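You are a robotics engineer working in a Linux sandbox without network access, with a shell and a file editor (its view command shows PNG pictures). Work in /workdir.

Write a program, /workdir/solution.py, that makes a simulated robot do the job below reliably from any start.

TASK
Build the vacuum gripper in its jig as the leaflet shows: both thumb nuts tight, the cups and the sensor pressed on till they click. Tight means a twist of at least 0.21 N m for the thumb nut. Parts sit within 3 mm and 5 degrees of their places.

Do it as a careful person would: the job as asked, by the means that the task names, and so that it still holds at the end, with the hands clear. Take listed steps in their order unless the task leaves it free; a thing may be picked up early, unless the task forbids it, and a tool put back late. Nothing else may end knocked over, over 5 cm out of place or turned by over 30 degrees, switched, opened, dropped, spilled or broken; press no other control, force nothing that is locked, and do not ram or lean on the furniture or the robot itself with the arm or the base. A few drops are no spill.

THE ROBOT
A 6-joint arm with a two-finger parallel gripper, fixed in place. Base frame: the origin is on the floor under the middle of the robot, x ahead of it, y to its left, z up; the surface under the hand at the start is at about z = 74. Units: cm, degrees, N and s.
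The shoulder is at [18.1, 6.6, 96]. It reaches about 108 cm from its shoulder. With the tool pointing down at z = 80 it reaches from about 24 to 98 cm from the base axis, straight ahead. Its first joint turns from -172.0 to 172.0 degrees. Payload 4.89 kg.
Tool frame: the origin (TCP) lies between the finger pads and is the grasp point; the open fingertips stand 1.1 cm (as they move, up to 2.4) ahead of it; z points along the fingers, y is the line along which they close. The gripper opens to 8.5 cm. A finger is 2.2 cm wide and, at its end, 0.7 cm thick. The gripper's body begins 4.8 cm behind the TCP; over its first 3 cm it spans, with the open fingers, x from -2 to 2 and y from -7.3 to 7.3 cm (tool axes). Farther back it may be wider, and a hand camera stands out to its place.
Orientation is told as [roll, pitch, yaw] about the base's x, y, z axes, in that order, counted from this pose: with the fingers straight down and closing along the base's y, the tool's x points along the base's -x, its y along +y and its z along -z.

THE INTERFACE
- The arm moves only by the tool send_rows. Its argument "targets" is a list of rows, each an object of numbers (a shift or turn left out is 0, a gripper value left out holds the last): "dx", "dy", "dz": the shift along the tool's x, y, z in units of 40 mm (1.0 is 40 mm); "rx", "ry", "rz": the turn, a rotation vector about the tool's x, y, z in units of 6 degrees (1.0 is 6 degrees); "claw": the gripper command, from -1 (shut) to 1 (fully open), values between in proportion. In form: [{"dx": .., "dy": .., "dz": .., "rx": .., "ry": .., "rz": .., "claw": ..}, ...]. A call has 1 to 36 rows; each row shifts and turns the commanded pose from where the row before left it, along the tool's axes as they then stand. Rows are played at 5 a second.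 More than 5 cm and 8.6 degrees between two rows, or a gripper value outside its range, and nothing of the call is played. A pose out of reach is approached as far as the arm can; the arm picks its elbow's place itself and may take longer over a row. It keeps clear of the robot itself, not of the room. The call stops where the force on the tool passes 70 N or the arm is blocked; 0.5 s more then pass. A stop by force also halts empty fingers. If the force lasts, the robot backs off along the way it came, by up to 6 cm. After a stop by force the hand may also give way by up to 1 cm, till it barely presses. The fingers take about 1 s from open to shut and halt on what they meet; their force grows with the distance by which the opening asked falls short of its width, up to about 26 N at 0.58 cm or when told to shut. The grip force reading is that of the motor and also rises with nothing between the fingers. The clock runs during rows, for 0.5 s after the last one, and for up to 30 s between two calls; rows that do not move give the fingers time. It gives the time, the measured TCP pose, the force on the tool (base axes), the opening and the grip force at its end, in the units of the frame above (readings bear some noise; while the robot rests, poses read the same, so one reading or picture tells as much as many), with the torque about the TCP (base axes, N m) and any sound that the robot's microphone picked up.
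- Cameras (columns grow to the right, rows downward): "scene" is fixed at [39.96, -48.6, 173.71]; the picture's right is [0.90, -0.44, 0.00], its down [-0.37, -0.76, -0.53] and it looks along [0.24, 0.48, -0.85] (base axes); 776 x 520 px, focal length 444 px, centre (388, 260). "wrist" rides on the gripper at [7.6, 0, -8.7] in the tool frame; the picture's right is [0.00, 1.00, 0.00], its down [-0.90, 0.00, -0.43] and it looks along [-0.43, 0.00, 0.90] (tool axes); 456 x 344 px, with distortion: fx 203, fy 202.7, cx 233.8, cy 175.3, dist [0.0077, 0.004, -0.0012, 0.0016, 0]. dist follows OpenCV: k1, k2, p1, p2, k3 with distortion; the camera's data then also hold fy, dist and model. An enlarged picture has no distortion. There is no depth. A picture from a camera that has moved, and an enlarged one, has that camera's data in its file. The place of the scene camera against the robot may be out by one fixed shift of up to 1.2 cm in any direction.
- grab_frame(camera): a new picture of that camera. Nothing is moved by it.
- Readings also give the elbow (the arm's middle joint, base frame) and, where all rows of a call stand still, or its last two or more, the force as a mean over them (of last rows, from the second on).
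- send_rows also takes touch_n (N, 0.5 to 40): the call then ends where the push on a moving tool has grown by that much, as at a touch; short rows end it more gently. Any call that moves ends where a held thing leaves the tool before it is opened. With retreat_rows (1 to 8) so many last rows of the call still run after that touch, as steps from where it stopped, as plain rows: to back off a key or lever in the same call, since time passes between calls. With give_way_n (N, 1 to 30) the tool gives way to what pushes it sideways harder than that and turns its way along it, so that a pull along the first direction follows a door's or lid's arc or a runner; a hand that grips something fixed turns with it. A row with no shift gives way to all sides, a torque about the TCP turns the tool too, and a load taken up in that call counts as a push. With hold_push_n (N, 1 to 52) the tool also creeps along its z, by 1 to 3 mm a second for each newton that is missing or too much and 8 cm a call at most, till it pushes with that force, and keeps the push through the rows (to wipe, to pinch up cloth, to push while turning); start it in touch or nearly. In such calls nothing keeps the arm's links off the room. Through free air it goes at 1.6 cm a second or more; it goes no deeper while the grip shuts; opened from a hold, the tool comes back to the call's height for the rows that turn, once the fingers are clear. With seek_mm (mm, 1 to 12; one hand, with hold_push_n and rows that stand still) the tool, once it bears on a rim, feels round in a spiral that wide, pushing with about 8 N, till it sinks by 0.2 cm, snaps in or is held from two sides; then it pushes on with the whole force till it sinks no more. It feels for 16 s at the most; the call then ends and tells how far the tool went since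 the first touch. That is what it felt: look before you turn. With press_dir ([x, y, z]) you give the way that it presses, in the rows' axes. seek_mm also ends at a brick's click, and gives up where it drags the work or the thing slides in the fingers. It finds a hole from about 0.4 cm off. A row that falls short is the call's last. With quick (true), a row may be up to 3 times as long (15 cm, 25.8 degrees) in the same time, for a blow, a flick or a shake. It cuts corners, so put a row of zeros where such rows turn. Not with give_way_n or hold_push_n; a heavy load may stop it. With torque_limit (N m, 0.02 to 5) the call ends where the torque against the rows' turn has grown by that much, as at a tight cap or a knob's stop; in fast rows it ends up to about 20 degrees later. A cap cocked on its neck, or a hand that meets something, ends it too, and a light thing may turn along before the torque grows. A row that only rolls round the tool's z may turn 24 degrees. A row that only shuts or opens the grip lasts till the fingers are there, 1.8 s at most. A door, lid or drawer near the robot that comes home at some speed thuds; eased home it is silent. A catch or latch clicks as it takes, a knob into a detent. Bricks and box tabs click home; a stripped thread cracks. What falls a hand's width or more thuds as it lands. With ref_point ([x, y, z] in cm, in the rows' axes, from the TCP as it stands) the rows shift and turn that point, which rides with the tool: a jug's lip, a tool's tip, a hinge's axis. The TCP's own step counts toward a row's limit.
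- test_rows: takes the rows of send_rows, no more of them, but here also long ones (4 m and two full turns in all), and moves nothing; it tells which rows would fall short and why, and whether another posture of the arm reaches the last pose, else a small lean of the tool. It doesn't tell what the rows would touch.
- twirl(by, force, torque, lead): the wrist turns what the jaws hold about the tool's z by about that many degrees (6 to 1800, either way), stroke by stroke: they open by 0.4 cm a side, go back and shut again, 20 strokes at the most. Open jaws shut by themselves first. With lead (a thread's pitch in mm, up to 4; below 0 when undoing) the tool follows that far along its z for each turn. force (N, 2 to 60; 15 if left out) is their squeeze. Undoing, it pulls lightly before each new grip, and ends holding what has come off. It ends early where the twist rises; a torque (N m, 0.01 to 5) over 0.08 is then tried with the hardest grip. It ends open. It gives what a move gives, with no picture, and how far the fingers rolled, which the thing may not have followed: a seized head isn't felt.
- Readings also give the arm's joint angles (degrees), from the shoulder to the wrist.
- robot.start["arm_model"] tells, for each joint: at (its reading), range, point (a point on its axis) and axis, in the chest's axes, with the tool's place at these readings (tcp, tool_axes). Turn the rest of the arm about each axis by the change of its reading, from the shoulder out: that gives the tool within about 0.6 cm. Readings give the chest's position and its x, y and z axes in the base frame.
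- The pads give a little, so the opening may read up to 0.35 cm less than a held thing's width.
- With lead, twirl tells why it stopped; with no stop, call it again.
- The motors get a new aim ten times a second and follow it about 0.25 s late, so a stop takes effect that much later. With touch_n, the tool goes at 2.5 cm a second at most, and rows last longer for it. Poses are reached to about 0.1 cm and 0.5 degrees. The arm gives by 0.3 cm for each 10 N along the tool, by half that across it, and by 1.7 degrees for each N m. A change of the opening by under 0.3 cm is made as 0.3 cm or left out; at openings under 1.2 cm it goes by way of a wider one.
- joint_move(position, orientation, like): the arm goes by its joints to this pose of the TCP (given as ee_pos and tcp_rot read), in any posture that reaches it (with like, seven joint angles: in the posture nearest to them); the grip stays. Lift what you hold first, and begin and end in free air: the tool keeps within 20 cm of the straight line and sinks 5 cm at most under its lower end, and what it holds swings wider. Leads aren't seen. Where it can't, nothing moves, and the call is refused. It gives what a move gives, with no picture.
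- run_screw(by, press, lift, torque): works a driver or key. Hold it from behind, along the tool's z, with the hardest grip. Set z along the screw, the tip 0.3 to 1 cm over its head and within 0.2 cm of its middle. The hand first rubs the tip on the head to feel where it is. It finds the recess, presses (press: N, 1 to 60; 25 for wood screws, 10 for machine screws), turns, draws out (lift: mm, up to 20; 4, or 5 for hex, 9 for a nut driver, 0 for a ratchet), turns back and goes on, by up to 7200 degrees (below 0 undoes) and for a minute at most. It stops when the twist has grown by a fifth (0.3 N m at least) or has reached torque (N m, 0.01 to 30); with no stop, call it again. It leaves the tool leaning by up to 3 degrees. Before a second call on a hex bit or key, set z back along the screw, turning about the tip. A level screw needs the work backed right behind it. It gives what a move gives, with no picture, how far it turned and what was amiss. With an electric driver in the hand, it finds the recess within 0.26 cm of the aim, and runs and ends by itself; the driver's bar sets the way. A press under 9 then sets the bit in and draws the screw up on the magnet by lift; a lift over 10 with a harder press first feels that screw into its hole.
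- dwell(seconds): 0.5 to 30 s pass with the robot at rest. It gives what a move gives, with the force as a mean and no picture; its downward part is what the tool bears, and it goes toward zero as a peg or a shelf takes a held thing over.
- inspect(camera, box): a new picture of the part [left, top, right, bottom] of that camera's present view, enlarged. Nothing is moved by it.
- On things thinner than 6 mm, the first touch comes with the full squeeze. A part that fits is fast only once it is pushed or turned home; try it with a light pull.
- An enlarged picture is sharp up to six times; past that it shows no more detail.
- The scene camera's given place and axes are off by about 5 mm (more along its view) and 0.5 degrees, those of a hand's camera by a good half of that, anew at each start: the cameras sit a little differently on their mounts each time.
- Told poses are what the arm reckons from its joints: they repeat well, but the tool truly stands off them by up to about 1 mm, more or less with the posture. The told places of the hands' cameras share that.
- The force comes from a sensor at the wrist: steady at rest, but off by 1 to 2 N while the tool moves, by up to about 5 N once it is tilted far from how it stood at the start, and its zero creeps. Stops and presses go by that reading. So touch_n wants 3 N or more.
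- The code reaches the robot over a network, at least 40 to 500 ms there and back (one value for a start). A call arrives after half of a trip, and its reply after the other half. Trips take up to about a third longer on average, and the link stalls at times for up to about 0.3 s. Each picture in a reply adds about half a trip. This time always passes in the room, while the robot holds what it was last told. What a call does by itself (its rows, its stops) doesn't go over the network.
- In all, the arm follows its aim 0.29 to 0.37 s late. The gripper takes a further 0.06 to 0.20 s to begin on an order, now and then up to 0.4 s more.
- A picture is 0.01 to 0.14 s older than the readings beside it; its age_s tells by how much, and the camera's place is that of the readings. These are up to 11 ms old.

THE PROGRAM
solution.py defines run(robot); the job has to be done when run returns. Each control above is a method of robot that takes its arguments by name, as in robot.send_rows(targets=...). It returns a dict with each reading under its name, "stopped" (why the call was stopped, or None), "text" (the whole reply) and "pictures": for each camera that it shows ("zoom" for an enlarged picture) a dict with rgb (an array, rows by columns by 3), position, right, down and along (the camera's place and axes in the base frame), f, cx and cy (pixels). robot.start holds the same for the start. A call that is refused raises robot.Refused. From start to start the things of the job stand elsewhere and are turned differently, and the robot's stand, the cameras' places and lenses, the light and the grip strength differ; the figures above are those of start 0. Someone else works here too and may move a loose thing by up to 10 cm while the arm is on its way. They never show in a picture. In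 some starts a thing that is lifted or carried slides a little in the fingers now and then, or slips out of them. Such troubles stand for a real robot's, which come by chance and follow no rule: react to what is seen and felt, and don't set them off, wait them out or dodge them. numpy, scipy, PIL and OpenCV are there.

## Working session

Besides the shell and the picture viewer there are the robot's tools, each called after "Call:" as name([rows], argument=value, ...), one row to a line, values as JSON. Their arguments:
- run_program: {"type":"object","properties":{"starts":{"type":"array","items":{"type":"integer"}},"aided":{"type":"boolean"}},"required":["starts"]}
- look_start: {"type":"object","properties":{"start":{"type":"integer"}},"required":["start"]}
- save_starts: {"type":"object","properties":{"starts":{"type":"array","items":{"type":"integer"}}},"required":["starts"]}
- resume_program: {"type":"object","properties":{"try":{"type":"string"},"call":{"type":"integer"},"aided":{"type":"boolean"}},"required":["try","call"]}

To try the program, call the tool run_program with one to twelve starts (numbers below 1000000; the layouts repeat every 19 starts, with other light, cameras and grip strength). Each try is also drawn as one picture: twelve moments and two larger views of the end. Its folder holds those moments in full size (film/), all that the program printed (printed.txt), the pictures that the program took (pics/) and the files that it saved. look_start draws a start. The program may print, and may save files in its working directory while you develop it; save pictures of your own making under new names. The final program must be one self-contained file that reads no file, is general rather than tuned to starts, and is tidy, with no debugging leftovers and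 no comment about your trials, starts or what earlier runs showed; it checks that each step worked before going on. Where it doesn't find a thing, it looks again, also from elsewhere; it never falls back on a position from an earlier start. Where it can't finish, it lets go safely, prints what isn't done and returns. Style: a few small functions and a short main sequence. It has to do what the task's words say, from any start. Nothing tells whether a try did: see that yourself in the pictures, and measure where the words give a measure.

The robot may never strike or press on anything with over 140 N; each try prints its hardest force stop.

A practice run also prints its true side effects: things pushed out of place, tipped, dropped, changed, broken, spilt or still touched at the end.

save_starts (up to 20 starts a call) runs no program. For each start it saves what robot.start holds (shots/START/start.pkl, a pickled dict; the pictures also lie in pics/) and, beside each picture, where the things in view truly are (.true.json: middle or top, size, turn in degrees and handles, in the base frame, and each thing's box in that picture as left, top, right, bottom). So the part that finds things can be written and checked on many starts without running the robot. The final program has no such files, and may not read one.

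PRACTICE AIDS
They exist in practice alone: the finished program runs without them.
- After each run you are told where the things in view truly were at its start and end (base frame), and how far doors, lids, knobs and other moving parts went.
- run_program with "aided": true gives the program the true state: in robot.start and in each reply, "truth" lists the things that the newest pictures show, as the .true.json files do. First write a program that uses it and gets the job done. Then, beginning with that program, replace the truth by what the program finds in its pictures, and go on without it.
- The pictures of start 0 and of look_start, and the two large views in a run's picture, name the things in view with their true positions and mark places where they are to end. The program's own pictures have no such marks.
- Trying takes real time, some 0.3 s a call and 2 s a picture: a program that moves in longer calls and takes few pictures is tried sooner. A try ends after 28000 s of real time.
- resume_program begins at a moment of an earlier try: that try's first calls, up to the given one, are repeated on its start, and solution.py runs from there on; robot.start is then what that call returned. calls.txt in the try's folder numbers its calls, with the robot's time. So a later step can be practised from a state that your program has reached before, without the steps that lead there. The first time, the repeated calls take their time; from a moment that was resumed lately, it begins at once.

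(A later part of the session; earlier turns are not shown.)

```bash
cd /workdir; cat dev/p1_shapes.py dev/p2_vision.py
```

```text
"""Builds the vacuum gripper in its jig.

Lengths are in cm and angles in degrees. A pose is a 4x4 matrix in the base frame. A part's own frame
has its origin under the middle of its foot, x along its length and z up.
"""
import contextlib
import copy
import functools
import itertools
from collections import namedtuple

import cv2
import numpy as np
from scipy.spatial.transform import Rotation

inv, norm = np.linalg.inv, np.linalg.norm


# ---------------------------------------------------------------- poses and shapes

def shift(x=0.0, y=0.0, z=0.0):
    pose = np.eye(4)
    pose[:3, 3] = x, y, z
    return pose


def turn(x=0.0, y=0.0, z=0.0):
    """The turn by a rotation vector."""
    pose = np.eye(4)
    pose[:3, :3] = Rotation.from_rotvec([x, y, z], degrees=True).as_matrix()
    return pose


def rotvec(pose):
    return Rotation.from_matrix(pose[:3, :3]).as_rotvec(degrees=True)


def apply(pose, points):
    return np.asarray(points, float) @ pose[:3, :3].T + pose[:3, 3]


def heading(pose):
    return np.degrees(np.arctan2(pose[1, 0], pose[0, 0]))


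def tilt(pose):
    return np.degrees(np.arccos(np.clip(pose[2, 2], -1, 1)))


def wrap(angle, period=360):
    return (angle + period / 2) % period - period / 2


def box(x, y, z0, z1, length, width, edges='tbv'):
    """A solid; edges names those that show in a picture: t(op), b(ottom), v(ertical)."""
    return (x, y, z0, z1, length / 2, width / 2, 0), edges


def rod(x, z0, z1, radius, edges='tbv', y=0):
    return (x, y, z0, z1, 0, 0, radius), edges


def ring(x, z, radius, y=0):
    """A circle that shows but has no bulk, such as the rim of a hole."""
    return rod(x, z, z, radius, 't', y)


def pair(make, *places):
    return [make(side * x) for x in places for side in (-1, 1)]


def rim(solid, spacing):
    """Points all round a solid's ground plan, the first one again at the end."""
    x, y, _, _, hx, hy, r = solid
    if r:
        angles = np.linspace(0, 2 * np.pi, 4 * int(np.clip(1.6 * r / spacing, 4, 12)) + 1)
        return np.c_[x + r * np.cos(angles), y + r * np.sin(angles)]
    corners = np.array([[-hx, -hy], [hx, -hy], [hx, hy], [-hx, hy], [-hx, -hy]]) + [x, y]
    return np.vstack([line(a, b, spacing)[:-1] for a, b in zip(corners, corners[1:])] + [corners[0]])


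def line(a, b, spacing):
    return np.linspace(a, b, int(norm(np.subtract(a, b)) / spacing) + 2)


def at_levels(plan, levels):
    return np.vstack([np.c_[plan, np.full(len(plan), z)] for z in levels])


class Shape:
    """Upright boxes and rods."""

    def __init__(self, pieces):
        self.pieces = pieces
        self.solids = np.array([solid for solid, _ in pieces if solid[3] > solid[2]], float)
        self.hulls = [at_levels(rim(s, .4 if s[6] else 99), s[2:4]) for s in self.solids]
        self.wires = np.vstack([at_levels(rim(s, .7), s[2:4]) for s in self.solids] +
                               [at_levels(rim(s, 99), line(s[2], s[3], .7)) for s in self.solids])
        low, high = self.wires.min(0), self.wires.max(0)
        self.corners = np.array(list(itertools.product(*zip(low, high))))
        self.middle, self.size = (low + high) / 2, high - low

    def distance(self, points):
        """How far each point is outside the shape; negative inside."""
        s, p = self.solids, points[..., None, :]
        qx, qy = abs(p[..., 0] - s[:, 0]) - s[:, 4], abs(p[..., 1] - s[:, 1]) - s[:, 5]
        flat = np.hypot(qx.clip(0), qy.clip(0)) + np.maximum(qx, qy).clip(max=0) - s[:, 6]
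        return np.maximum(flat, np.maximum(s[:, 2] - p[..., 2], p[..., 2] - s[:, 3])).min(-1)

    def edges(self, eye, spacing):
        """Points on the edges and on the outline as seen from the eye, and their tangents."""
        lines = []
        for solid, which in self.pieces:
            x, y, z0, z1, _, _, r = solid
            lines += [at_levels(rim(solid, spacing), [z]) for z, letter in ((z1, 't'), (z0, 'b')) if letter in which]
            posts = rim(solid, 99)[:4]
            if r:
                aside = np.arccos(min(1, r / np.hypot(eye[0] - x, eye[1] - y)))
                angles = np.arctan2(eye[1] - y, eye[0] - x) + np.array([-aside, aside])
                posts = np.c_[x + r * np.cos(angles), y + r * np.sin(angles)]
            lines += [line((*post, z0), (*post, z1), spacing) for post in posts if 'v' in which]
        starts, ends = np.vstack([points[:-1] for points in lines]), np.vstack([points[1:] for points in lines])
        return (starts + ends) / 2, (ends - starts) / norm(ends - starts, axis=1)[:, None]


STUD, BORE, STEMS = 3.4, 1.7, (-12, -8.2, 8.2, 12)
CARTRIDGE = [rod(0, .1, 2.96, .6, 'bv'), ring(0, 3.1, .5), rod(0, 0, 3.1, .48, '')]
SHAPES = {name: Shape(pieces) for name, pieces in dict(
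    jig=[box(0, 0, 0, .84, 28.8, 10.9, 't'), box(0, 0, .84, 1.97, 13.15, 7.97), ring(0, 1.97, 2.25),
         *pair(lambda x: box(x, 0, .84, 6.25, 1.55, 2.75), 10.08),
         *pair(lambda x: box(x, 0, 1.97, 2.57, 1.35, 4.07, 't'), 5.655), *pair(lambda x: ring(x, 2.68, .464), 5.73),
         *[piece for x in (-3.615, 3.615) for side in (-1, 1) for piece in
           (box(x, side * 3.21, 1.97, 2.57, 2.02, 1.255, 't'), ring(x, 2.68, .464, side * 3.286))]],
    racks=[box(-27.5, -3.4, 0, 1.2, 16, 3), box(-27.5, -3.4, 0, .7, 18.6, 1.5),
           box(-27.5, 3.7, 0, 1.2, 16.8, 3.4), box(-27.5, 3.7, 0, .7, 19.4, 1.5)],
    rests=[box(-20.5, -11, 0, .4, 10, 1.2), *pair(lambda x: box(x - 20.5, -11, 0, 1, .8, 4.5), 5),
           box(36.5, 4, 0, .4, 5.6, 1.2), *pair(lambda x: box(x + 36.5, 4, 0, 1, .8, 6.2), 2.8)],
    leaflet=[box(14.85, 0, -.3, 0, 29.7, 42, 't')],
    flange=[rod(0, 0, 1, 2.2, ''), box(0, 0, 1, 2.38, 9.6, 4.8),
            *pair(lambda x: rod(x, 2.38, 8.85, .4, 'bv'), STUD), *pair(lambda x: ring(x, 9, .3), STUD)],
    gasket=[box(0, 0, 0, .3, 9.58, 4.78, 'tb'), box(0, 0, .3, .3, 4.43, 1.4, 't'),
            *pair(lambda x: ring(x, .3, .472), STUD)],
    manifold=[box(0, 0, 0, 2.6, 9.57, 4.76), *pair(lambda x: box(x, 0, .7, 1.9, 1.1, 1.2, ''), 5.35),
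              ring(0, 2.6, .65), *pair(lambda x: ring(x, 2.6, .65), BORE), *pair(lambda x: ring(x, 2.6, .478), STUD)],
    ejector=CARTRIDGE,
    filter=CARTRIDGE,
    beam=[box(0, 0, 0, 1.2, 27, 3.6), ring(0, 1.2, .65), *pair(lambda x: ring(x, 1.2, .65), BORE),
          *pair(lambda x: ring(x, 1.2, .425), STUD), *[ring(x, 1.2, .82) for x in STEMS]],
    stem=[rod(0, .03, .86, .795), rod(0, .86, 3.2, .6, 'bv'), rod(0, 3.2, 3.6, .5, 't'),
          rod(0, 3.6, 4.2, .4, 'v'), ring(0, 4.35, .3)],
    keeper=[box(0, 0, 0, .6, 27, 2.8), ring(0, .6, .475), *pair(lambda x: ring(x, .6, .425), STUD),
            *[ring(x, .6, .64) for x in STEMS]],
    nut=[rod(0, 0, .4, .8, 'bv'), ring(0, 0, .43), rod(0, .45, 1.43, 1.38), ring(0, 1.5, .43)],
    cup=[rod(0, 0, 1, .9, 'bv'), rod(0, 1.3, 1.5, 1.3, 'b'), rod(0, 1, 2.4, 1.05, ''), rod(0, 2.35, 2.4, 1.4, 't')],
    sensor=[rod(0, 0, .55, .45, ''), rod(0, .55, 2.43, .9), rod(0, 2.43, 3.05, .85, 'tv')],
).items()}

# The leaflet's steps. x: the place along the jig; z: the height of the part's foot over the table when it is home;
# entry: how far above home the part first meets the others.
Step = namedtuple('Step', 'kind x z entry')
STEPS = [Step('flange', 0, 1.0, 1.1), Step('gasket', 0, 3.4, 6.6), Step('manifold', 0, 3.7, 6.3),
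         Step('ejector', -BORE, 4.3, 2.0), Step('filter', 0, 4.3, 2.0), Step('ejector', BORE, 4.3, 2.0),
         Step('beam', 0, 6.3, 3.7), *[Step('stem', x, 6.6, .9) for x in STEMS], Step('keeper', 0, 7.5, 3.45),
         Step('nut', -STUD, 8.1, 1.9), Step('nut', STUD, 8.1, 1.9), *[Step('cup', x, 10.2, .75) for x in STEMS],
         Step('sensor', 0, 7.6, .5)]


@functools.lru_cache
def stack_shape(count):
    """The parts of the first so many steps, put together."""
    return Shape([((x + step.x, y, z0 + step.z, z1 + step.z, *rest), edges) for step in STEPS[:count]
                  for (x, y, z0, z1, *rest), edges in SHAPES[step.kind].pieces])


class Thing:
    def __init__(self, kind, pose, shape=None):
        self.kind, self.pose, self.shape, self.merit = kind, pose, shape or SHAPES[kind], 0

    @property
    def wires(self):
        return apply(self.pose, self.shape.wires)

    @property
    def middle(self):
        return apply(self.pose, self.shape.middle)

    @property
    def corners(self):
        return apply(self.pose, self.shape.corners)

    def distance(self, points):
        return self.shape.distance(apply(inv(self.pose), points))

    def nearest(self, points, enough):
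        """The least distance of the points, up to enough."""
        corners = self.corners
        near = ((points > corners.min(0) - enough) & (points < corners.max(0) + enough)).all(-1)
        return self.distance(points[near]).min(initial=enough)


def clearance(thing, others, enough=2.0):
    """The least gap between the thing and the others, up to enough; negative where they overlap."""
    wires, least = thing.wires, enough
    low, high = wires.min(0) - enough, wires.max(0) + enough
    for other in others:
        corners = other.corners
        if (corners.max(0) > low).all() and (corners.min(0) < high).all():
            least = min(least, other.nearest(wires, enough), thing.nearest(other.wires, enough))
    return least


def is_round(kind):
    return SHAPES[kind].size[0] < 4


def is_long(kind):
    return SHAPES[kind].size[0] > 20


def resting(kind, rotation, spot):
    """The thing so turned, with its middle over the spot and its lowest point level with it."""
    thing = Thing(kind, rotation)
    thing.pose = shift(*(spot - np.r_[thing.middle[:2], thing.wires[:, 2].min()])) @ rotation
    return thing


# ---------------------------------------------------------------- the hand

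DOWN = turn(y=180)
WIDE = 8.5


def finger_tip(opening):
    """How far the fingertips stand ahead of the TCP: they swing forward as they shut."""
    return min(np.sqrt(5.72 ** 2 - (opening / 2 - .47) ** 2) - 3.22, 2.42)


@functools.lru_cache
def hand_shape(opening):
    tip, half = finger_tip(opening), opening / 2
    pieces = [box(0, 0, -10.5, -4.8, 4, 8.6), rod(0, -30, -10.3, 4.2), box(-4.2, 0, -12.3, -8.4, 2.6, 4),
              box(7, 0, -12.5, -8.4, 5.6, 2.8)]
    for side in (-1, 1):
        pieces += [box(0, side * (half + .37), tip - 3.8, tip, 2.2, .74),
                   box(0, side * (half + .7), tip - 3.8, tip - .6, 1.4, 1.4),
                   box(0, side * (half + 1.5), tip - 6, tip - 3.8, 3, 3),
                   box(0, side * (half / 2 + 2.9), -9.5, tip - 5.5, 3.6, 4.9)]
    return Shape(pieces)


def hand_at(pose, opening):
    return Thing('hand', pose, hand_shape(round(opening, 1)))


# ---------------------------------------------------------------- measuring in pictures

def camera_pose(picture):
    pose = shift(*picture['position'])
    pose[:3, :3] = Rotation.from_matrix(np.c_[picture['right'], picture['down'], picture['along']]).as_matrix()
    return pose


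class Camera:
    def __init__(self, pose, f, centre, size):
        self.pose, self.f, self.centre, self.size = pose, f, centre, np.array(size)

    @property
    def eye(self):
        return self.pose[:3, 3]

    def project(self, points):
        q = apply(inv(self.pose), points)
        return q[..., :2] / q[..., 2:].clip(.1) * self.f + self.centre

    def on_level(self, pixels, z):
        """Where the pixels' lines of sight meet a level plane."""
        rays = ((pixels - self.centre) / self.f) @ self.pose[:3, :2].T + self.pose[:3, 2]
        return self.eye + rays * (z - self.eye[2]) / rays[..., 2:].clip(max=-.1)

    def inside(self, pixels, margin=3):
        return ((pixels > margin) & (pixels < self.size - margin - 1)).all(-1)

    def scale(self, thing):
        """Pixels to the cm at the thing."""
        return self.f / norm(thing.middle - self.eye)

    def silhouette(self, things, grow=0):
        mask = np.zeros(self.size[::-1], np.uint8)
        for thing in things:
            for hull in thing.shape.hulls:
                hull = apply(thing.pose, hull)
                hull = hull[(hull - self.eye) @ self.pose[:3, 2] > .5]
                if len(hull):
                    pixels = cv2.convexHull(np.round(self.project(hull) * 8).astype(np.int32))
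                    cv2.fillConvexPoly(mask, pixels, 1, shift=3)
        return cv2.dilate(mask, np.ones((2 * grow + 1,) * 2)) > 0


class View(Camera):
    """An undistorted picture, and the hand that shows in it; told is the camera's pose before its correction."""

    def __init__(self, picture, told, correction, hand):
        self.told, self.hand = told, hand
        self.image = cv2.GaussianBlur(picture['rgb'].astype(np.float32), (0, 0), .8)
        centre = np.array([picture['cx'], picture['cy']]) - .5
        super().__init__(self.told @ correction, picture['f'], centre, self.image.shape[1::-1])

    def colours(self, pixels):
        pixels = pixels.astype(np.float32)
        return cv2.remap(self.image, pixels[..., 0], pixels[..., 1], cv2.INTER_CUBIC, borderMode=cv2.BORDER_REPLICATE)

    def hidden(self, points, things, margin):
        """Which points have one of the things between them and the camera."""
        rays = self.eye - points
        steps = points[:, None] + rays[:, None] * np.geomspace(.004, .75, 48)[:, None]
        hidden = np.zeros(steps.shape[:2], bool)
        for thing in things:
            corners = thing.corners
            near = ((steps > corners.min(0) - .2) & (steps < corners.max(0) + .2)).all(-1)
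            hidden[near] |= thing.distance(steps[near]) < margin
        return hidden.any(1)

    def outline(self, thing, others):
        """The thing's visible edge points, their pixels and their normals in the picture."""
        spacing = np.clip(8 / self.scale(thing), .1, .4)
        points, tangents = thing.shape.edges(apply(inv(thing.pose), self.eye), spacing)
        points, ahead = apply(thing.pose, points), apply(thing.pose, points + .01 * tangents)
        keep = self.inside(self.project(points))
        keep[keep] = ~self.hidden(points[keep], [thing], -.012)
        keep[keep] = ~self.hidden(points[keep], [self.hand], .08) & ~self.hidden(points[keep], others, -.012)
        pixels = self.project(points[keep])
        along = self.project(ahead[keep]) - pixels
        return points[keep], pixels, np.c_[-along[:, 1], along[:, 0]] / norm(along, axis=1)[:, None].clip(1e-9)

    def contrast(self, pixels, normals, reach):
        """The colour gradient across each edge point, in half pixels from -reach to reach."""
        steps = np.arange(-reach - .5, reach + .6, .5)
        across = pixels[:, None] + normals[:, None] * steps[:, None]
        profile = sum(self.colours(across + side * normals[:, None, ::-1] * [-1, 1]) for side in (-1, 0, 1)) / 3
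        return norm(profile[:, 2:] - profile[:, :-2], axis=2)

    def offsets(self, pixels, normals, reach):
        """How many pixels the nearest strong edge is off along each normal, and a weight for it."""
        g = self.contrast(pixels, normals, reach + .5)
        steps = np.arange(-reach, reach + .1, .5)
        before, at, after = g[:, :-2], g[:, 1:-1], g[:, 2:]
        score = np.sqrt(at) * (at > before) * (at >= after) * np.exp(-(steps / reach) ** 2)
        best = np.arange(len(g)), score.argmax(1)
        before, at, after = before[best], at[best], after[best]
        fine = .25 * np.clip((before - after) / (before - 2 * at + after - 1e-6), -1, 1)
        return steps[best[1]] + fine, np.clip((at - 1.5) / 6, 0, 1) * (score[best] > 0)


def edge_equations(view, thing, others, reach):
    """Weighted equations for a small motion (shift, turn about its middle) of the thing, and for one of the camera."""
    points, pixels, normals = view.outline(thing, others)
    if not len(points):
        return np.zeros((0, 6)), np.zeros((0, 6)), np.zeros(0), np.zeros(0)
    q = apply(inv(view.pose), points)
    scale = view.f / q[:, 2].mean()
    reach = max(2, round(reach * scale))
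    offsets, weights = view.offsets(pixels, normals, reach)
    slope = np.c_[normals, -(normals * q[:, :2]).sum(1) / q[:, 2]] * view.f / q[:, 2:]
    world = slope @ view.pose[:3, :3].T
    own = np.c_[world, np.radians(np.cross(points - thing.middle, world))]
    return own / scale, -np.c_[slope, np.radians(np.cross(q, slope))] / scale, offsets / scale, weights


def all_equations(views, thing, others, reach):
    return map(np.concatenate, zip(*[edge_equations(view, thing, others, reach) for view in views]))


def solve(rows, offsets, weights, tolerance, moved, spread):
    """A robust least-squares step; spread tells how far each unknown is expected to move in all."""
    step = np.zeros(rows.shape[1])
    for _ in range(6):
        w = weights / (1 + ((offsets - rows @ step) / tolerance) ** 2) / (4 * tolerance) ** 2
        step = np.linalg.solve(rows.T @ (rows * w[:, None]) + np.diag(spread ** -2.0),
                               rows.T @ (w * offsets) - moved / spread ** 2)
    return step


def nudge(thing, step):
    middle = thing.middle
    thing.pose = shift(*(middle + step[:3])) @ turn(*step[3:]) @ shift(*-middle) @ thing.pose


def fit(views, thing, spread, others=(), reach=.3, axes=np.eye(4)):
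    """Moves the thing till its edges lie on those of the pictures; returns the share of them that do.

    spread is the expected error of its shift and turn about the given axes."""
    basis, moved = np.kron(np.eye(2), axes[:3, :3]), np.zeros(6)
    for span in np.geomspace(reach, .04, 6):
        rows, _, offsets, weights = all_equations(views, thing, others, span)
        step = solve(rows @ basis, offsets, weights, span / 4, moved, np.array(spread, float))
        nudge(thing, basis @ step)
        moved += step
    return support(views, thing, others)


def fit_again(views, thing, moves, spread, others=(), reach=.3, axes=np.eye(4)):
    """Fits the thing; unless it fits well, does so also after each of the moves and keeps a clearly better fit."""
    guesses = [copy.copy(thing) for _ in moves]
    first = best = fit(views, thing, spread, others, reach, axes)
    for guess, move in zip(guesses if first < .88 else (), moves):
        nudge(guess, np.kron(np.eye(2), axes[:3, :3]) @ move)
        share = fit(views, guess, spread, others, reach, axes)
        if share > max(best, first + .08):
            thing.pose, best = guess.pose, share
    return best


def shifts(direction, distances):
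    return [np.r_[np.multiply(direction, distance), 0, 0, 0] for distance in distances]


def support(views, thing, others=()):
    _, _, offsets, weights = all_equations(views, thing, others, .12)
    limit = max(.04, 1.2 / min(view.scale(thing) for view in views))
    return float((weights * (abs(offsets) < limit)).sum() / max(len(offsets), 20))


def fit_camera(views, jig, others, correction):
    """Fits the jig's pose and the camera's true seat on its mount to several views; returns the correction."""
    spread, moved = np.array([3, 3, 1, .001, .001, 10, .3, .3, .3, .5, .5, .5]), np.zeros(12)
    for span in np.geomspace(.6, .05, 9):
        own, camera, offsets, weights = all_equations(views, jig, others, span)
        step = solve(np.c_[own, camera], offsets, weights, span / 4, moved, spread)
        nudge(jig, step[:6])
        correction = correction @ shift(*step[6:9]) @ turn(*step[9:])
        moved += step
        for view in views:
            view.pose = view.told @ correction
    return correction
```

```bash
cd /workdir; cat dev/p3_find.py dev/p4_arm.py
```

```text
# ---------------------------------------------------------------- finding things in pictures

# Each paint's ranges of log(red / green), log(blue / green) and log(green / the table's green).
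PAINTS = dict(table=(-9, -.33, -.42, -.02, -9, 9), violet=(-.42, .3, .5, 9, -9, 9), navy=(-9, -.42, .35, 9, -9, 9),
              sky=(-1.2, -.28, .1, .55, -.9, 9), grey=(-.3, .25, -.25, .25, -.55, 9), black=(-.45, .3, -.3, .3, -9, -.35),
              red=(.6, 9, -.45, .6, -9, 9), orange=(.38, 1.3, -9, -.4, -9, 9), yellow=(-.2, .35, -9, -.5, -9, 9),
              brass=(-9, .4, -9, -.45, -9, 9))
PAINT_OF = dict(keeper='red', manifold='navy', beam='grey', flange='grey', gasket='black', sensor='orange',
                cup='sky', stem='brass', ejector='yellow', filter='grey', nut='black')
# The parts whose paint stands out against a fixture or a part that is built in.
STANDS_OUT = dict(jig=('keeper', 'gasket', 'sensor', 'cup', 'stem', 'ejector', 'nut'),
                  racks=('keeper', 'manifold', 'beam', 'flange', 'sensor', 'cup', 'stem', 'ejector'),
                  rests=('keeper', 'manifold', 'beam', 'flange', 'gasket', 'sensor', 'cup', 'stem', 'ejector'),
                  flange=('gasket', 'manifold', 'ejector', 'stem', 'cup', 'sensor'), gasket=('manifold', 'ejector', 'filter', 'beam', 'stem'),
                  manifold=('ejector', 'filter', 'beam', 'stem', 'keeper', 'nut', 'sensor'),
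                  beam=('stem', 'keeper', 'nut', 'cup', 'sensor'), keeper=('nut', 'cup', 'sensor'),
                  stem=('keeper', 'nut', 'cup'), ejector=('beam', 'keeper', 'nut', 'cup', 'sensor'),
                  filter=('ejector', 'stem', 'keeper', 'nut', 'cup', 'sensor'), nut=('cup', 'sensor'), cup=('sensor',))
UNKNOWN = .4


def paints(view):
    """A mask for each paint."""
    logs = np.log(view.image.clip(0) + 3)
    red, blue, light = logs[..., 0] - logs[..., 1], logs[..., 2] - logs[..., 1], logs[..., 1]
    green = (red < -.4) & (blue > -.5) & (blue < .05)
    if green.any():
        blue, light = blue - np.median(blue[green]) - .2, light - np.median(light[green])
    masks = {name: (red > a) & (red < b) & (blue > c) & (blue < d) & (light > e) & (light < f)
             for name, (a, b, c, d, e, f) in PAINTS.items()}
    masks['mirror'] = masks['table'] & (light < -.6)
    return masks


def paint_mask(masks, kind):
    """Where a part of the kind may show: the sensor has a steel body, and a nut's gloss mirrors the table."""
    return masks[PAINT_OF[kind]] | masks[dict(sensor='grey', nut='mirror').get(kind, PAINT_OF[kind])]


def blobs(mask, least):
    """The patches of at least so many pixels, the largest first, each as its pixels."""
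    count, labels, stats, _ = cv2.connectedComponentsWithStats(mask.astype(np.uint8))
    order = sorted(range(1, count), key=lambda i: -stats[i, cv2.CC_STAT_AREA])
    return [np.argwhere(labels == i)[:, ::-1] for i in order if stats[i, cv2.CC_STAT_AREA] >= least]


def match(view, mask, guesses, span):
    """Slides each guess by up to span to where its silhouette covers the mask best; returns them, the best first."""
    middle, size = guesses[0].middle, guesses[0].shape.size
    scale = np.clip(14 / size[1], 2.5, 9)
    slide = int(span * scale) + 1
    half = int((.6 * norm(size) + size[2] / 2 + .5) * scale) + slide
    above = Camera(shift(*view.eye) @ turn(x=180), scale * (view.eye[2] - middle[2]), 0, (2 * half + 1,) * 2)
    above.centre = half - above.project(middle)
    pixels = view.project(above.on_level(np.dstack(np.indices(above.size)[::-1]), middle[2])).astype(np.float32)
    plan = cv2.remap(mask.astype(np.float32), pixels[..., 0], pixels[..., 1], cv2.INTER_LINEAR, borderValue=UNKNOWN)
    for guess in guesses:
        inside = above.silhouette([guess])[slide:-slide, slide:-slide].astype(np.float32)
        border = cv2.dilate(inside, np.ones((5, 5))) - inside
        scores = cv2.matchTemplate(plan, inside / (inside.sum() + 1) - border / (border.sum() + 1), cv2.TM_CCORR)
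        _, guess.merit, _, (column, row) = cv2.minMaxLoc(scores)
        guess.pose = shift((column - slide) / scale, (slide - row) / scale) @ guess.pose
    return sorted(guesses, key=lambda guess: -guess.merit)


def postures(kind):
    """The ways that a part may rest: for each a list of its turns, and how much less likely it is than upright."""
    if is_round(kind):
        lying = [turn(z=yaw) @ turn(y=dict(stem=94, cup=85).get(kind, 90)) for yaw in range(0, 360, 15)]
        return [([np.eye(4)], 0), (lying, .1)] + [([turn(x=180)], .08)] * (kind in ('cup', 'nut', 'sensor'))
    rolls = (0, -33, 33) if kind == 'keeper' else (0,)
    step = 4 if is_long(kind) else 9
    return [([turn(z=yaw) @ turn(x=roll) for yaw in range(0, 180, step)], .1 * bool(roll)) for roll in rolls]


def lift_onto(view, thing, solids):
    """Slides the thing up its line of sight till it is no longer sunk in what stands there."""
    ray = view.eye - thing.middle
    if clearance(thing, solids, .1) < -min(thing.shape.size[2] / 8, .2):
        while clearance(thing, solids, .1) < -.02:
            thing.pose = shift(*(ray * .1 / ray[2])) @ thing.pose


def level_seen(view, pixel, level, solids):
    """The height at which the pixel's line of sight first meets one of the solids, or else the table."""
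    points = line(view.eye, view.on_level(pixel, level), .1)
    met = np.any([thing.distance(points) < 0 for thing in solids], axis=0)
    return points[met, 2].max(initial=level)


def identify(view, mask, kind, pixels, level, fixed):
    """The part of this kind that explains a patch best."""
    size, solids = SHAPES[kind].size, [thing for thing in fixed if thing.kind != 'leaflet']
    top = level_seen(view, pixels.mean(0), level, solids)
    best = Thing(kind, np.eye(4))
    levels = (level, top) if level + 1.5 < top < view.eye[2] - 10 else (level,)
    for z, (turns, doubt) in itertools.product(levels, postures(kind)):
        patch = view.on_level(pixels, z + min(size) / 2)
        spot, span = np.r_[patch.mean(0)[:2], z], np.clip(np.ptp(patch, axis=0).max() / 2, size[0] / 3 + 1.5, 11)
        parts = match(view, mask, [resting(kind, rotation, spot) for rotation in turns], span)
        for part in parts[:6 if is_round(kind) else 1]:
            if part.merit > max(.4, best.merit - 1 + doubt):
                lift_onto(view, part, solids)
                part.merit += fit([view], part, [.3, .3, .01, .01, .01, 6], fixed, .4) - doubt
                best = max(best, part, key=lambda part: part.merit)
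    return best


def detect(view, level, fixed, kinds):
    """What may be loose parts of these kinds in a picture; level is the table's height, fixed all else that may show."""
    masks, scale = paints(view), view.f / (view.eye[2] - level)
    grow, table = int(.25 * scale) + 1, np.zeros(view.size[::-1], np.uint8)
    patches = blobs(masks['table'], 1000)
    if patches:
        cv2.fillConvexPoly(table, cv2.convexHull(np.vstack(patches).astype(np.int32)), 1)
    shadows = [(thing.kind, view.silhouette([thing]), view.silhouette([thing], grow)) for thing in (*fixed, view.hand)]
    found = []
    for kind in filter(kinds.__contains__, PAINT_OF):
        unknown = table == 0
        for other, core, shadow in shadows:
            unknown = unknown & ~core if kind in STANDS_OUT.get(other, ()) else unknown | shadow
        unknown |= view.silhouette([part for part in found if part.kind != 'stem'], grow)
        mask = np.where(unknown, UNKNOWN, paint_mask(masks, kind))
        least = (.12 if kind in ('sensor', 'nut') else .25) * min(SHAPES[kind].size[:2].prod(), 30) * scale ** 2
        for pixels in blobs(masks[PAINT_OF[kind]] & ~unknown, least):
            while len(pixels) > least:
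                part = identify(view, mask, kind, pixels, level, fixed)
                covered = view.silhouette([part], grow)
                left = pixels[~covered[pixels[:, 1], pixels[:, 0]]]
                if part.merit < 1.1 or len(pixels) - len(left) < least:
                    break
                part.merit += min(scale, 25) / 100
                found.append(part)
                pixels, mask[covered] = left, UNKNOWN
    return found


def merge(known, found):
    """Of parts that would fill the same space, keeps the best seen."""
    kept = []
    for part in sorted(known + found, key=lambda part: -part.merit):
        if clearance(part, kept, .1) > -.1 and all(other.distance(part.middle) > .4 for other in kept):
            kept.append(part)
    return kept


def is_gone(view, part):
    """Whether the picture shows bare table where the part was."""
    shadow, masks = view.silhouette([part]), paints(view)
    return shadow.sum() > 30 and (masks['table'] & ~masks['mirror'])[shadow].mean() > .55


def shows_paint(view, part, others):
    """Whether the picture has the part's paint where its top and sides should be seen."""
    points = apply(part.pose, np.vstack([at_levels(rim(solid, .3), line(*solid[2:4], .2)) for solid in part.shape.solids]))
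    points = points + (part.middle - points) * .12
    points = points[view.inside(view.project(points))]
    points = points[~view.hidden(points, [view.hand, *others], 0)]
    columns, rows = view.project(points).astype(int).T
    return paint_mask(paints(view), part.kind)[rows, columns].sum() / (len(points) + 1)


def is_upside_down(view, cartridge):
    """A cartridge's two dark O-rings lie near its foot."""
    eye = apply(inv(cartridge.pose), view.eye)
    angles = np.arctan2(eye[1], eye[0]) + np.linspace(-.7, .7, 9)
    levels = np.arange(.3, 1.45, .04)
    dips = []
    for z in (levels, 3.1 - levels):
        points = apply(cartridge.pose, at_levels(.6 * np.c_[np.cos(angles), np.sin(angles)], z))
        green = np.median(view.colours(view.project(points).reshape(len(z), -1, 2))[..., 1], axis=1)
        dips.append(1 - green.min() / np.median(green))
    return dips[1] > max(.25, 2 * dips[0])


def find_jig(view, level):
    masks = paints(view)
    for pixels in blobs(cv2.morphologyEx(masks['violet'].astype(np.uint8), cv2.MORPH_CLOSE, np.ones((3, 3))), 300)[:3]:
        spot = view.on_level(pixels.mean(0), level + 2) - [0, 0, 2]
        jig = match(view, ~masks['table'], [resting('jig', turn(z=yaw), spot) for yaw in range(45, 136, 3)], 3)[0]
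        if fit([view], jig, [1, 1, .01, .01, .01, 3], reach=.5) > .6:
            return jig


def find_leaflet(views, jig):
    """The leaflet leans back behind the jig; its outline is sought against the table, without its print."""
    blanks = [copy.copy(view) for view in views]
    for view in blanks:
        view.image = cv2.GaussianBlur(np.dstack([paints(view)['table'].astype(np.float32) * 50] * 3), (0, 0), 1)
    guesses = [Thing('leaflet', jig.pose @ shift(x, y) @ turn(z=-90) @ turn(y=-61))
               for x in (-10, -5, 0, 5, 10) for y in (-16, -21)]
    return max(guesses, key=lambda guess: fit(blanks, guess, [4, 4, .01, .01, .01, 8], reach=4))


# ---------------------------------------------------------------- the arm

SHOULDER = np.array([6, 0, 96])


class Setback(Exception):
    """Something went wrong; it may be tried again."""


class Defeat(Exception):
    """The job cannot be finished."""


def bearing(point):
    return np.degrees(np.arctan2(point[1], point[0] - SHOULDER[0]))


def outward(angle, point):
    """The turn that leans downward fingers away from the robot."""
    return turn(z=bearing(point)) @ turn(y=-angle) @ turn(z=-bearing(point))


def lean_and_yaw(pose):
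    """The hand's lean as a rotation vector, and its yaw as the last joint can take it."""
    axis = np.cross([0, 0, -1], pose[:3, 2])
    lean = axis / max(norm(axis), 1e-9) * tilt(pose @ DOWN)
    ahead = bearing(wrist_joints(pose)[-1])
    return np.r_[lean, ahead + wrap(heading(turn(*-lean) @ pose @ DOWN) - ahead)]


def wrist_joints(pose):
    """The middles of the wrist's three housings, from the hand back to the forearm."""
    last = pose[:3, 3] - 24.2 * pose[:3, 2]
    azimuth = np.radians(bearing(last)) - np.arcsin(13.3 / max(norm((last - SHOULDER)[:2]), 13.3))
    side = np.array([-np.sin(azimuth), np.cos(azimuth), 0])
    link = np.cross(side, pose[:3, 2])
    middle = last + 10 * link / norm(link)
    return np.array([last, middle, middle - 13.3 * side])


def in_reach(pose, limit=80.8):
    forearm_end = wrist_joints(pose)[-1]
    return 18 < norm(forearm_end - SHOULDER) < limit and abs(lean_and_yaw(pose)[3] - bearing(forearm_end)) < 150


def raised(pose, z):
    """The pose at another height, drawn in toward the robot if it has to be."""
    pose = shift(z=z - pose[2, 3]) @ pose
    while norm(wrist_joints(pose)[-1] - SHOULDER) > 80.8:
        pose = shift(*apply(turn(z=bearing(pose[:3, 3])), [-.5, 0, 0])) @ pose
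    return pose


def between(start, goal, step):
    """Poses along the straight way, both ends included."""
    a, b = (np.r_[pose[:3, 3], lean_and_yaw(pose)] for pose in (start, goal))
    count = int(max(norm((b - a)[:3]) / step, (norm((b - a)[3:6]) + abs((b - a)[6])) / 8)) + 1
    return [shift(*v[:3]) @ turn(*v[3:6]) @ turn(z=v[6]) @ DOWN for v in np.linspace(a, b, count + 1)]


def row(start, goal):
    change = inv(start) @ goal
    return dict(zip(('dx', 'dy', 'dz', 'rx', 'ry', 'rz'), map(float, np.r_[change[:3, 3] / 4, rotvec(change) / 6])))


def claw(opening):
    return dict(claw=float(np.clip(2 * opening / WIDE - 1, -1, 1)))


class Arm:
    """The robot's controls in terms of poses. load is the part in the fingers, posed in the tool frame."""

    def __init__(self, robot):
        self.robot, self.load, self.sounds = robot, None, []
        self.read(robot.start)
        exact = self.pose.copy()
        exact[:3, :3] = Rotation.from_matrix(np.transpose(robot.start['arm_model']['tool_axes'])).as_matrix()
        self.lens = robot.start['pictures']['wrist']
        self.mount, self.correction = inv(exact) @ camera_pose(self.lens), np.eye(4)

    def read(self, reply):
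        roll, pitch, yaw = reply['tcp_rot']
        self.pose = shift(*reply['ee_pos']) @ turn(z=yaw) @ turn(y=pitch) @ turn(x=roll) @ DOWN
        self.opening, self.force = reply['width'], np.array(reply['contact_force'])
        self.sounds += [text for text in reply['text'].splitlines() if text.startswith('heard')]
        return reply

    @property
    def held(self):
        """The load as it stands in the room."""
        return Thing(self.load.kind, self.pose @ self.load.pose)

    def play(self, rows, **options):
        """Plays rows; True if they ran to their end. Only rows that feel their way are expected to stop."""
        for first in range(0, len(rows), 36):
            load, before = self.load, self.opening
            stopped = self.read(self.robot.send_rows(targets=rows[first:first + 36], **options))['stopped']
            if load and (self.opening < before - .45 or 'left the tool' in str(stopped)):
                self.load = load if self.opening > .3 else None
                raise Setback(f'the {load.kind} slipped')
            if stopped and not options:
                raise Setback(f'the arm was stopped: {stopped}')
            if stopped:
                return False
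        return True

    def move(self, *poses, step=3.5, opening=None, **options):
        """Moves straight from pose to pose, with a pause at each corner."""
        rows = []
        for start, goal in zip((self.pose, *poses), poses):
            way = between(start, goal, step)
            rows += [{}] * bool(rows) + [row(a, b) for a, b in zip(way, way[1:])]
        if opening:
            rows[0].update(claw(opening))
        return self.play(rows, **options)

    def rise(self, height, step=1.0, **options):
        return self.move(shift(z=height) @ self.pose, step=step, **options)

    def settle(self, goal):
        for tolerance in (.04, .05, .06, .08, .1):
            self.move(goal, step=1)
            if norm((self.pose - goal)[:2, 3]) < tolerance and norm(rotvec(inv(goal) @ self.pose)) < 9 * tolerance:
                return

    def relax(self):
        """Takes the push off the tool."""
        if self.force[2] > 3:
            self.rise(.04 * self.force[2])

    def grip(self, opening):
        self.play([claw(opening)])

    def release(self):
        self.load = None
        self.grip(self.opening + 1.2)

    def picture(self, left=0, top=0, right=1, bottom=1):
        """A part of the wrist camera's view, given in shares of its width and height."""
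        height, width = self.lens['rgb'].shape[:2]
        box = [int(round(edge)) for edge in (left * width, top * height, right * width, bottom * height)]
        picture = self.robot.inspect(camera='wrist', box=box)['pictures']['zoom']
        return View(picture, self.pose @ self.mount, self.correction, hand_at(self.pose, self.opening))

    def look(self, points, margin):
        """An enlarged picture that takes in the points."""
        lens = self.lens
        q = apply(inv(self.pose @ self.mount @ self.correction), points)
        depth, size = q[:, 2:].clip(3), np.array(lens['rgb'].shape[1::-1])
        shares = (q[:, :2] / depth * lens['f'] + [lens['cx'], lens['cy']]) / size
        pad = margin * lens['f'] / depth / size
        low, high = (shares - pad).min(0).clip(0, 1), (shares + pad).max(0).clip(0, 1)
        span = max((high - low).max(), 1 / 6)
        low = ((low + high - span) / 2).clip(0, 1 - span)
        return self.picture(*low, *(low + span))
```

```bash
cd /workdir; cat dev/p5_table.py
```

```text
# ---------------------------------------------------------------- the table: what is where, and ways through it

Grip = namedtuple('Grip', 'width tips')  # tips: how far above the part's foot the fingertips come
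GRIPS = dict(flange=Grip(4.8, 1.2), gasket=Grip(4.8, -.5), manifold=Grip(4.8, .8), ejector=Grip(1.2, 2.05),
             filter=Grip(1.2, 2.05), beam=Grip(3.6, .15), stem=Grip(1.2, 1.5), keeper=Grip(2.8, -.3),
             nut=Grip(2.8, .3), cup=Grip(2.7, .9), sensor=Grip(1.8, 1.2))
Grasp = namedtuple('Grasp', 'pose opening final')  # final: the part can be built in without a new grip
APPROACH = 3.2


def grasp_options(part):
    """Ways to take a part as (cost, the hand's turn, the point between the fingertips, final)."""
    tips, slant, size = GRIPS[part.kind].tips, tilt(part.pose), part.shape.size
    if is_round(part.kind) and 40 < slant < 140:
        toward_top = heading(part.pose @ turn(y=-90))
        for pitch, flip in itertools.product((45, 40, 50, 0, 20, -20, -45), (0, 180)):
            point = apply(part.pose, [0, 0, max(.4 * size[2], 1.05)]) if pitch > 30 else part.middle
            rotation = turn(z=toward_top) @ turn(y=pitch) @ turn(z=flip) @ DOWN
            yield (0 if pitch > 30 else 1), rotation, point + rotation[:3, 2] * .6, False
        return
    yaws = range(-120, 121, 15) if is_round(part.kind) else heading(part.pose) + np.array([0, 180])
    pitches = (-45, 45, 0) if slant >= 140 else (0, -12, 12, -20, 20, -28, 28, -35, 35)
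    places = (0, -2.5, 2.5, -5, 5) if is_long(part.kind) else (0,)
    for yaw, pitch, lean, along in itertools.product(yaws, pitches, (0, 4, 8), places):
        rotation, point = turn(z=yaw) @ turn(y=pitch) @ DOWN, apply(part.pose, [along, 0, tips])
        if slant > 6:
            point = apply(part.pose, [along, 0, size[2] / 2]) + rotation[:3, 2] * (1.2 if slant < 140 else .5)
        final = slant < 2.5 and not pitch and not lean
        strain = abs(abs(pitch) - 45 * (slant >= 140)) / 60 + lean / 16
        cost = abs(wrap(yaw)) / 900 + abs(along) / 15 + (0 if final else 1 + strain)
        yield cost, outward(lean, point) @ rotation, point, final


def gripped(part, pose):
    """The part in the tool frame once the pads have centred it and laid it flat between them."""
    load = Thing(part.kind, inv(pose) @ part.pose)
    if is_round(part.kind):
        axis = load.pose[:3, 2]
        spin = np.cross(axis, axis * [1, 0, 1])
    else:
        side = load.pose[:3, 1] * np.sign(load.pose[1, 1])
        spin = np.cross(side, [0, 1, 0]) * [side[1] > .97, 0, 1]
    nudge(load, np.r_[0, 0, 0, np.degrees(spin)])
    nudge(load, np.r_[0, -load.middle[1], 0, 0, 0, 0])
    return load


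class Table:
    """The fixtures, the parts that are built in and those that lie loose, and the arm among them."""

    def __init__(self, arm):
        self.arm, self.level, self.jig = arm, 74.0, None
        self.fixtures, self.loose = [], []
        self.done, self.stack = 0, np.eye(4)  # how many steps are done, and the pose of what they have built

    def seat(self, step):
        """The pose that the step's part has when it is home."""
        return self.stack @ shift(step.x, 0, step.z)

    @property
    def fixed(self):
        return self.fixtures + [Thing(step.kind, self.seat(step)) for step in STEPS[:self.done]]

    def others(self, skip=None):
        return self.fixed + [part for part in self.loose if part is not skip]

    def room(self, pose, opening, skip=None):
        """The least gap that the hand, its load and the wrist would have, up to 2 cm."""
        things, load = self.others(skip), self.arm.load
        bodies = [hand_at(pose, opening)] + ([Thing(load.kind, pose @ load.pose)] if load else [])
        joints = wrist_joints(pose)
        return min(*(clearance(body, things) for body in bodies), joints[:, 2].min() - self.level - 7,
                   *(thing.nearest(joints, 8.5) - 6.5 for thing in things))

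    def is_clear(self, path, opening):
        """Whether a path keeps its distance; near its ends it may be as tight as they are."""
        poses = [pose for a, b in zip(path, path[1:]) for pose in between(a, b, 1.5)]
        gone = np.r_[0, np.cumsum([norm((a - b)[:3, 3]) for a, b in zip(poses, poses[1:])])]
        first, last = self.room(path[0], opening), self.room(path[-1], opening)
        needed = np.minimum(first - .15 + (gone - 4).clip(0) / 3, last - .15 + (gone[-1] - gone - 4).clip(0) / 3)
        return all(self.room(pose, opening) > min(gap, 1.8) for pose, gap in zip(poses[::-1], needed[::-1]))

    def travel(self, goal, opening=None, lowest=9):
        """Goes to a pose by the lowest way that is clear."""
        start = self.arm.pose
        heights = np.arange(max(start[2, 3], goal[2, 3], self.level + lowest), self.level + 42, 2)
        paths = [[start, raised(start, z), raised(goal, z), goal] for z in heights]
        if min(start[2, 3], goal[2, 3]) > self.level + 9 or norm((start - goal)[:2, 3]) < 5:
            paths.insert(0, [start, goal])
        for path in paths:
            if self.is_clear(path, opening or self.arm.opening):
                return self.arm.move(*[b for a, b in zip(path, path[1:]) if not np.allclose(a, b)], opening=opening)
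        raise Setback('there is no clear way')

    def carry(self, goal):
        """Brings the load low over the table to the jig's side, and from there up and across to the goal."""
        arm = self.arm
        x, y, _ = apply(inv(self.stack), arm.held.middle)
        end = inv(self.stack) @ goal @ arm.load.pose
        stops = [end[0, 3]] if abs(y) > 8 else [np.copysign(19, x), end[0, 3]] if abs(x) > 16 else []
        for stop in stops:
            for z in range(2, int(end[2, 3]), 2):
                pose = self.stack @ shift(*(np.array([stop, np.copysign(11, y), z]) - end[:3, 3])) @ end @ inv(arm.load.pose)
                if in_reach(pose) and self.room(pose, arm.opening) > 1.8:
                    self.travel(pose, lowest=0)
                    break
        self.travel(goal, lowest=0)

    def face(self, target, distance, yaw=0, sight=15, pitch=0, opening=None):
        """Brings the wrist camera to about that distance from the target."""
        for back, lean, spin in itertools.product((0, 5, 12, 20), range(0, 45, 4), (yaw, bearing(target))):
            rotation = outward(lean, target) @ turn(z=spin) @ DOWN @ turn(y=pitch)
            eye = target - (distance + back) * (rotation @ turn(y=-sight))[:3, 2]
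            pose = shift(*(eye - apply(rotation, self.arm.mount[:3, 3]))) @ rotation
            if in_reach(pose, 80) and self.room(pose, opening or self.arm.opening) > 1.9:
                return self.travel(pose, opening)
        raise Setback('there is no place to look from')

    # ---- looking

    def locate_jig(self):
        self.arm.move(raised(self.arm.pose, self.level + 36), opening=WIDE)
        for x, y in ((72, 0), (66, -25), (66, 25), (85, 0), (55, 0)):
            self.face(np.array([x, y, self.level]), 48, sight=10)
            view = self.arm.picture()
            self.jig = find_jig(view, self.level)
            if self.jig:
                self.fixtures = [self.jig, Thing('racks', self.jig.pose), Thing('rests', self.jig.pose)]
                self.fixtures.append(find_leaflet([view], self.jig))
                return
        raise Defeat('the jig is not in sight')

    def survey(self, aside=0, distance=38):
        """Looks over the whole table; returns the pictures."""
        views = []
        for ahead, way in ((-16, 1), (13, -1)):
            for left in (-39, -13, 14, 41)[::way]:
                self.face(self.jig.pose[:3, 3] + [ahead + aside / 2, left + aside, 0], distance, sight=8, opening=WIDE)
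                views.append(self.arm.picture(.18, 0, .84, .66))
        if not self.done:
            self.fixtures[-1] = find_leaflet(views[4:], self.jig)
        for view in views:
            self.update(view)

    def calibrate(self):
        """Finds how the camera sits on the hand, and the jig's exact pose, from several sides."""
        arm, views = self.arm, []
        nest = apply(self.jig.pose, [[x, y, 2] for x in (-8, 8) for y in (-5, 5)])
        for yaw, distance, pitch in ((-90, 22, 0), (-60, 30, 15), (0, 24, -20), (90, 24, 20), (90, 32, 0), (90, 21, -10)):
            self.face(nest.mean(0), distance, yaw, 20, pitch)
            views.append(arm.look(nest, 2))
        arm.correction = fit_camera(views, self.jig, self.loose, arm.correction)
        if support(views, self.jig, self.loose) < .6:
            raise Defeat('the jig cannot be measured')
        rise, self.level, self.stack = self.jig.pose[2, 3] - self.level, self.jig.pose[2, 3], self.jig.pose
        for thing in self.loose:
            thing.pose = shift(z=rise) @ thing.pose
        for thing in self.fixtures[1:3]:
            thing.pose = self.jig.pose

    def update(self, view):
        still = [part for part in self.loose if not is_gone(view, part)]
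        self.loose = merge(still, detect(view, self.level, self.fixed, {step.kind for step in STEPS[self.done:]}))

    def scan(self, spot, distance=30, yaw=0, pitch=0):
        """Looks at a place and what is round it."""
        self.face(spot, distance, yaw, 10, pitch, WIDE)
        self.update(self.arm.picture(.15, 0, .87, .72))

    def scan_jig(self):
        """Looks on the jig and under what stands in it, from the front and from the back."""
        for pitch, x in itertools.product((30, -25), (-8, 8)):
            self.scan(apply(self.jig.pose, [x, 0, 2]), 26, 0, pitch)

    def examine(self, part, yaw=0):
        """Looks at a loose part from close by; returns it as it is found there, or None, and the picture."""
        self.face(part.middle, 21 + part.shape.size[0] / 2.5, yaw)
        view = self.arm.look(part.corners, 4)
        self.loose.remove(part)
        self.update(view)
        for other in self.loose:
            if other.kind == part.kind and norm(other.middle - part.middle) < 2 + part.shape.size[0] / 8:
                return other, view
        self.scan(part.middle, 30, yaw - np.copysign(60, yaw))
        return None, view

    def sight_stack(self, view, count, spread, *hiding):
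        """Fits the pose of the first so many parts, which have some play in the jig."""
        if count:
            stack = Thing('stack', self.stack, stack_shape(count))
            fit([view], stack, [spread, spread, .001, .001, .001, 5 * spread], [self.jig, *hiding], .15 + 1.6 * spread)
            self.stack = stack.pose

    # ---- taking and putting down

    def plan_grasp(self, part, yaw=None):
        """The grasp with the most room for its cost, or None."""
        best, best_score, width = None, -9, GRIPS[part.kind].width
        floor = self.level + .1
        for cost, rotation, point, final in sorted(grasp_options(part), key=lambda option: option[0]):
            if 1.2 - cost < best_score:
                break
            pose = shift(*point) @ rotation @ shift(z=-finger_tip(width))
            pose = shift(z=max(0, floor - hand_at(pose, width).wires[:, 2].min())) @ pose
            if not in_reach(pose) or not in_reach(shift(z=2) @ pose):
                continue
            for play, penalty in ((1.3, 0), (.7, .35)):
                way = [pose @ shift(z=-back) for back in (0, APPROACH / 2, APPROACH)]
                gap = min(self.room(at, width + play, part) for at in way)
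                score = min(gap, 1.2) - cost - penalty
                score -= 0 if yaw is None else min(abs(lean_and_yaw(pose)[3] - yaw) / 60, .2)
                if gap > .12 and score > best_score and clearance(hand_at(pose, width + play), [part]) > .1:
                    best, best_score = Grasp(pose, width + play, final), score
        return best

    def measure(self, views, part):
        """Fits a loose part to pictures from two sides; False if it does not fit them."""
        others, sight = self.others(part), views[0].eye - part.middle
        lying, propped = 40 < tilt(part.pose) < 140, part.wires[:, 2].min() > self.level + .15
        slant = 8 if lying or is_long(part.kind) else 3 * propped + .01
        spread = [.5, .5, .6 if propped or slant > 1 else .02, slant, slant, 3]
        lengthwise = shifts(part.pose[:3, 0], np.linspace(-2.1, 2.1, 8)) if is_long(part.kind) else []
        share = fit_again(views, part, lengthwise, spread, others, .5)
        if share < .65 and not is_gone(views[1], part):
            pitches = np.outer((0, -8, 8, -16, 16) if is_long(part.kind) else (0,), np.r_[0, 0, 0, part.pose[:3, 1]])
            lifts = shifts(sight / sight[2], np.arange(self.level - part.wires[:, 2].min(), 4, 1.2))
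            fit_again(views, part, [lift + pitch for lift in lifts for pitch in pitches], [.5, .5, .6, 8, 8, 5], others, .5)
            fit_again(views, part, lengthwise, spread, others, .3)
        if part.kind in ('ejector', 'filter') and is_upside_down(views[1], part):
            part.pose = part.pose @ shift(z=part.shape.size[2]) @ turn(x=180)
        return support(views[1:], part, others) > .4 and not is_gone(views[1], part)

    def take(self, part, view):
        """Grips a loose part that the view shows, and lifts it; True if it can be built in with this grip."""
        arm, grasp = self.arm, self.plan_grasp(part)
        if grasp:
            self.travel(grasp.pose @ shift(z=-APPROACH), grasp.opening)
            if not self.measure([view, arm.look(part.corners, 1)], part):
                self.loose.remove(part)
                raise Setback(f'the {part.kind} is not where it was')
            grasp = self.plan_grasp(part, lean_and_yaw(grasp.pose)[3])
        if not grasp:
            raise Setback(f'there is no room to take the {part.kind}')
        self.travel(grasp.pose @ shift(z=-APPROACH), grasp.opening)
        arm.move(grasp.pose, step=1, touch_n=6)
        if norm((arm.pose - grasp.pose)[:3, 3]) > .4:
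            raise Setback(f'the fingers met something at the {part.kind}')
        arm.grip(0)
        self.loose.remove(part)
        if abs(arm.opening - GRIPS[part.kind].width) > .5:
            arm.grip(grasp.opening)
            raise Setback(f'the fingers missed the {part.kind}')
        arm.load = gripped(part, arm.pose)
        rolls = [[0, 0, 0, roll, 0, 0] for roll in (-30, -15, 15, 30) if tilt(part.pose) > 6 and is_long(part.kind)]
        self.sight_load(arm.look(arm.held.corners, .5), rolls, [.08, .04, .03, .3, .3, .3] * np.array(1 if grasp.final else 4))
        arm.rise(2)
        return grasp.final

    def sight_load(self, view, moves, spread):
        """Fits the load's pose in the fingers; returns how well it fits."""
        held = self.arm.held
        share = fit_again([view], held, moves, spread, self.fixed, .2, self.arm.pose)
        self.arm.load.pose = inv(self.arm.pose) @ held.pose
        return share

    def follow_slide(self, view):
        """Finds the load again if it has slid along the fingers; returns how well it fits."""
        return self.sight_load(view, shifts([0, 0, 1], (.25, .5, .75, 1)), [.05, .03, .12, .2, .6, .2])

    def plan_rest(self):
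        """Where the hand has to go to put its load on free table, nearer to upright if it can be."""
        held, pose, width = self.arm.held, self.arm.pose, GRIPS[self.arm.load.kind].width
        axis = np.cross(held.pose[:3, 2], [0, 0, 1])
        upright = turn(*axis / max(norm(axis), 1e-9) * tilt(held.pose))
        over = [turn(*pose[:3, 1] * angle) for angle in (-90, 90)] if tilt(held.pose) > 140 else []
        spots = [self.jig.pose[:3, 3] + [x, y, 0] for x in (-13, -18, -23) for y in range(-40, 41, 4)]
        spots.sort(key=lambda spot: norm(spot - held.middle) + 3 * max(0, norm((spot - SHOULDER)[:2]) - 72))
        for space, righting, spot in itertools.product((2.0, .8), (upright, *over, np.eye(4)), spots):
            rotation = shift(*-(righting @ held.pose)[:3, 3]) @ righting @ held.pose
            for spin in (0, 45, -45, 90, -90, 135, -135, 180):
                part = resting(held.kind, turn(z=spin) @ rotation, spot)
                goal = part.pose @ inv(self.arm.load.pose)
                drop = self.level + .05 - hand_at(goal, width).wires[:, 2].min()
                if drop > (.15 if is_round(held.kind) and righting is upright else .7) or tilt(goal @ DOWN) > 53:
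                    break
                if (part.corners[:, 0].min() > self.jig.pose[0, 3] - 28 and in_reach(goal, 78)
                        and clearance(part, self.others(), 4) > 1.7 * space and self.room(goal, width + 1.2) > space - .1):
                    return shift(z=max(drop, 0)) @ goal
        raise Setback(f'there is no room to put the {held.kind} down')

    def put_down(self):
        """Leaves the load on free table and draws the hand back."""
        arm, goal = self.arm, self.plan_rest()
        self.travel(shift(z=2) @ goal)
        arm.move(shift(z=-.15) @ goal, step=.3, touch_n=4)
        part = arm.held
        arm.relax()
        arm.release()
        self.loose.append(part)
        part.merit = 1.7
        arm.move(arm.pose @ shift(z=-APPROACH), step=1.5)
```

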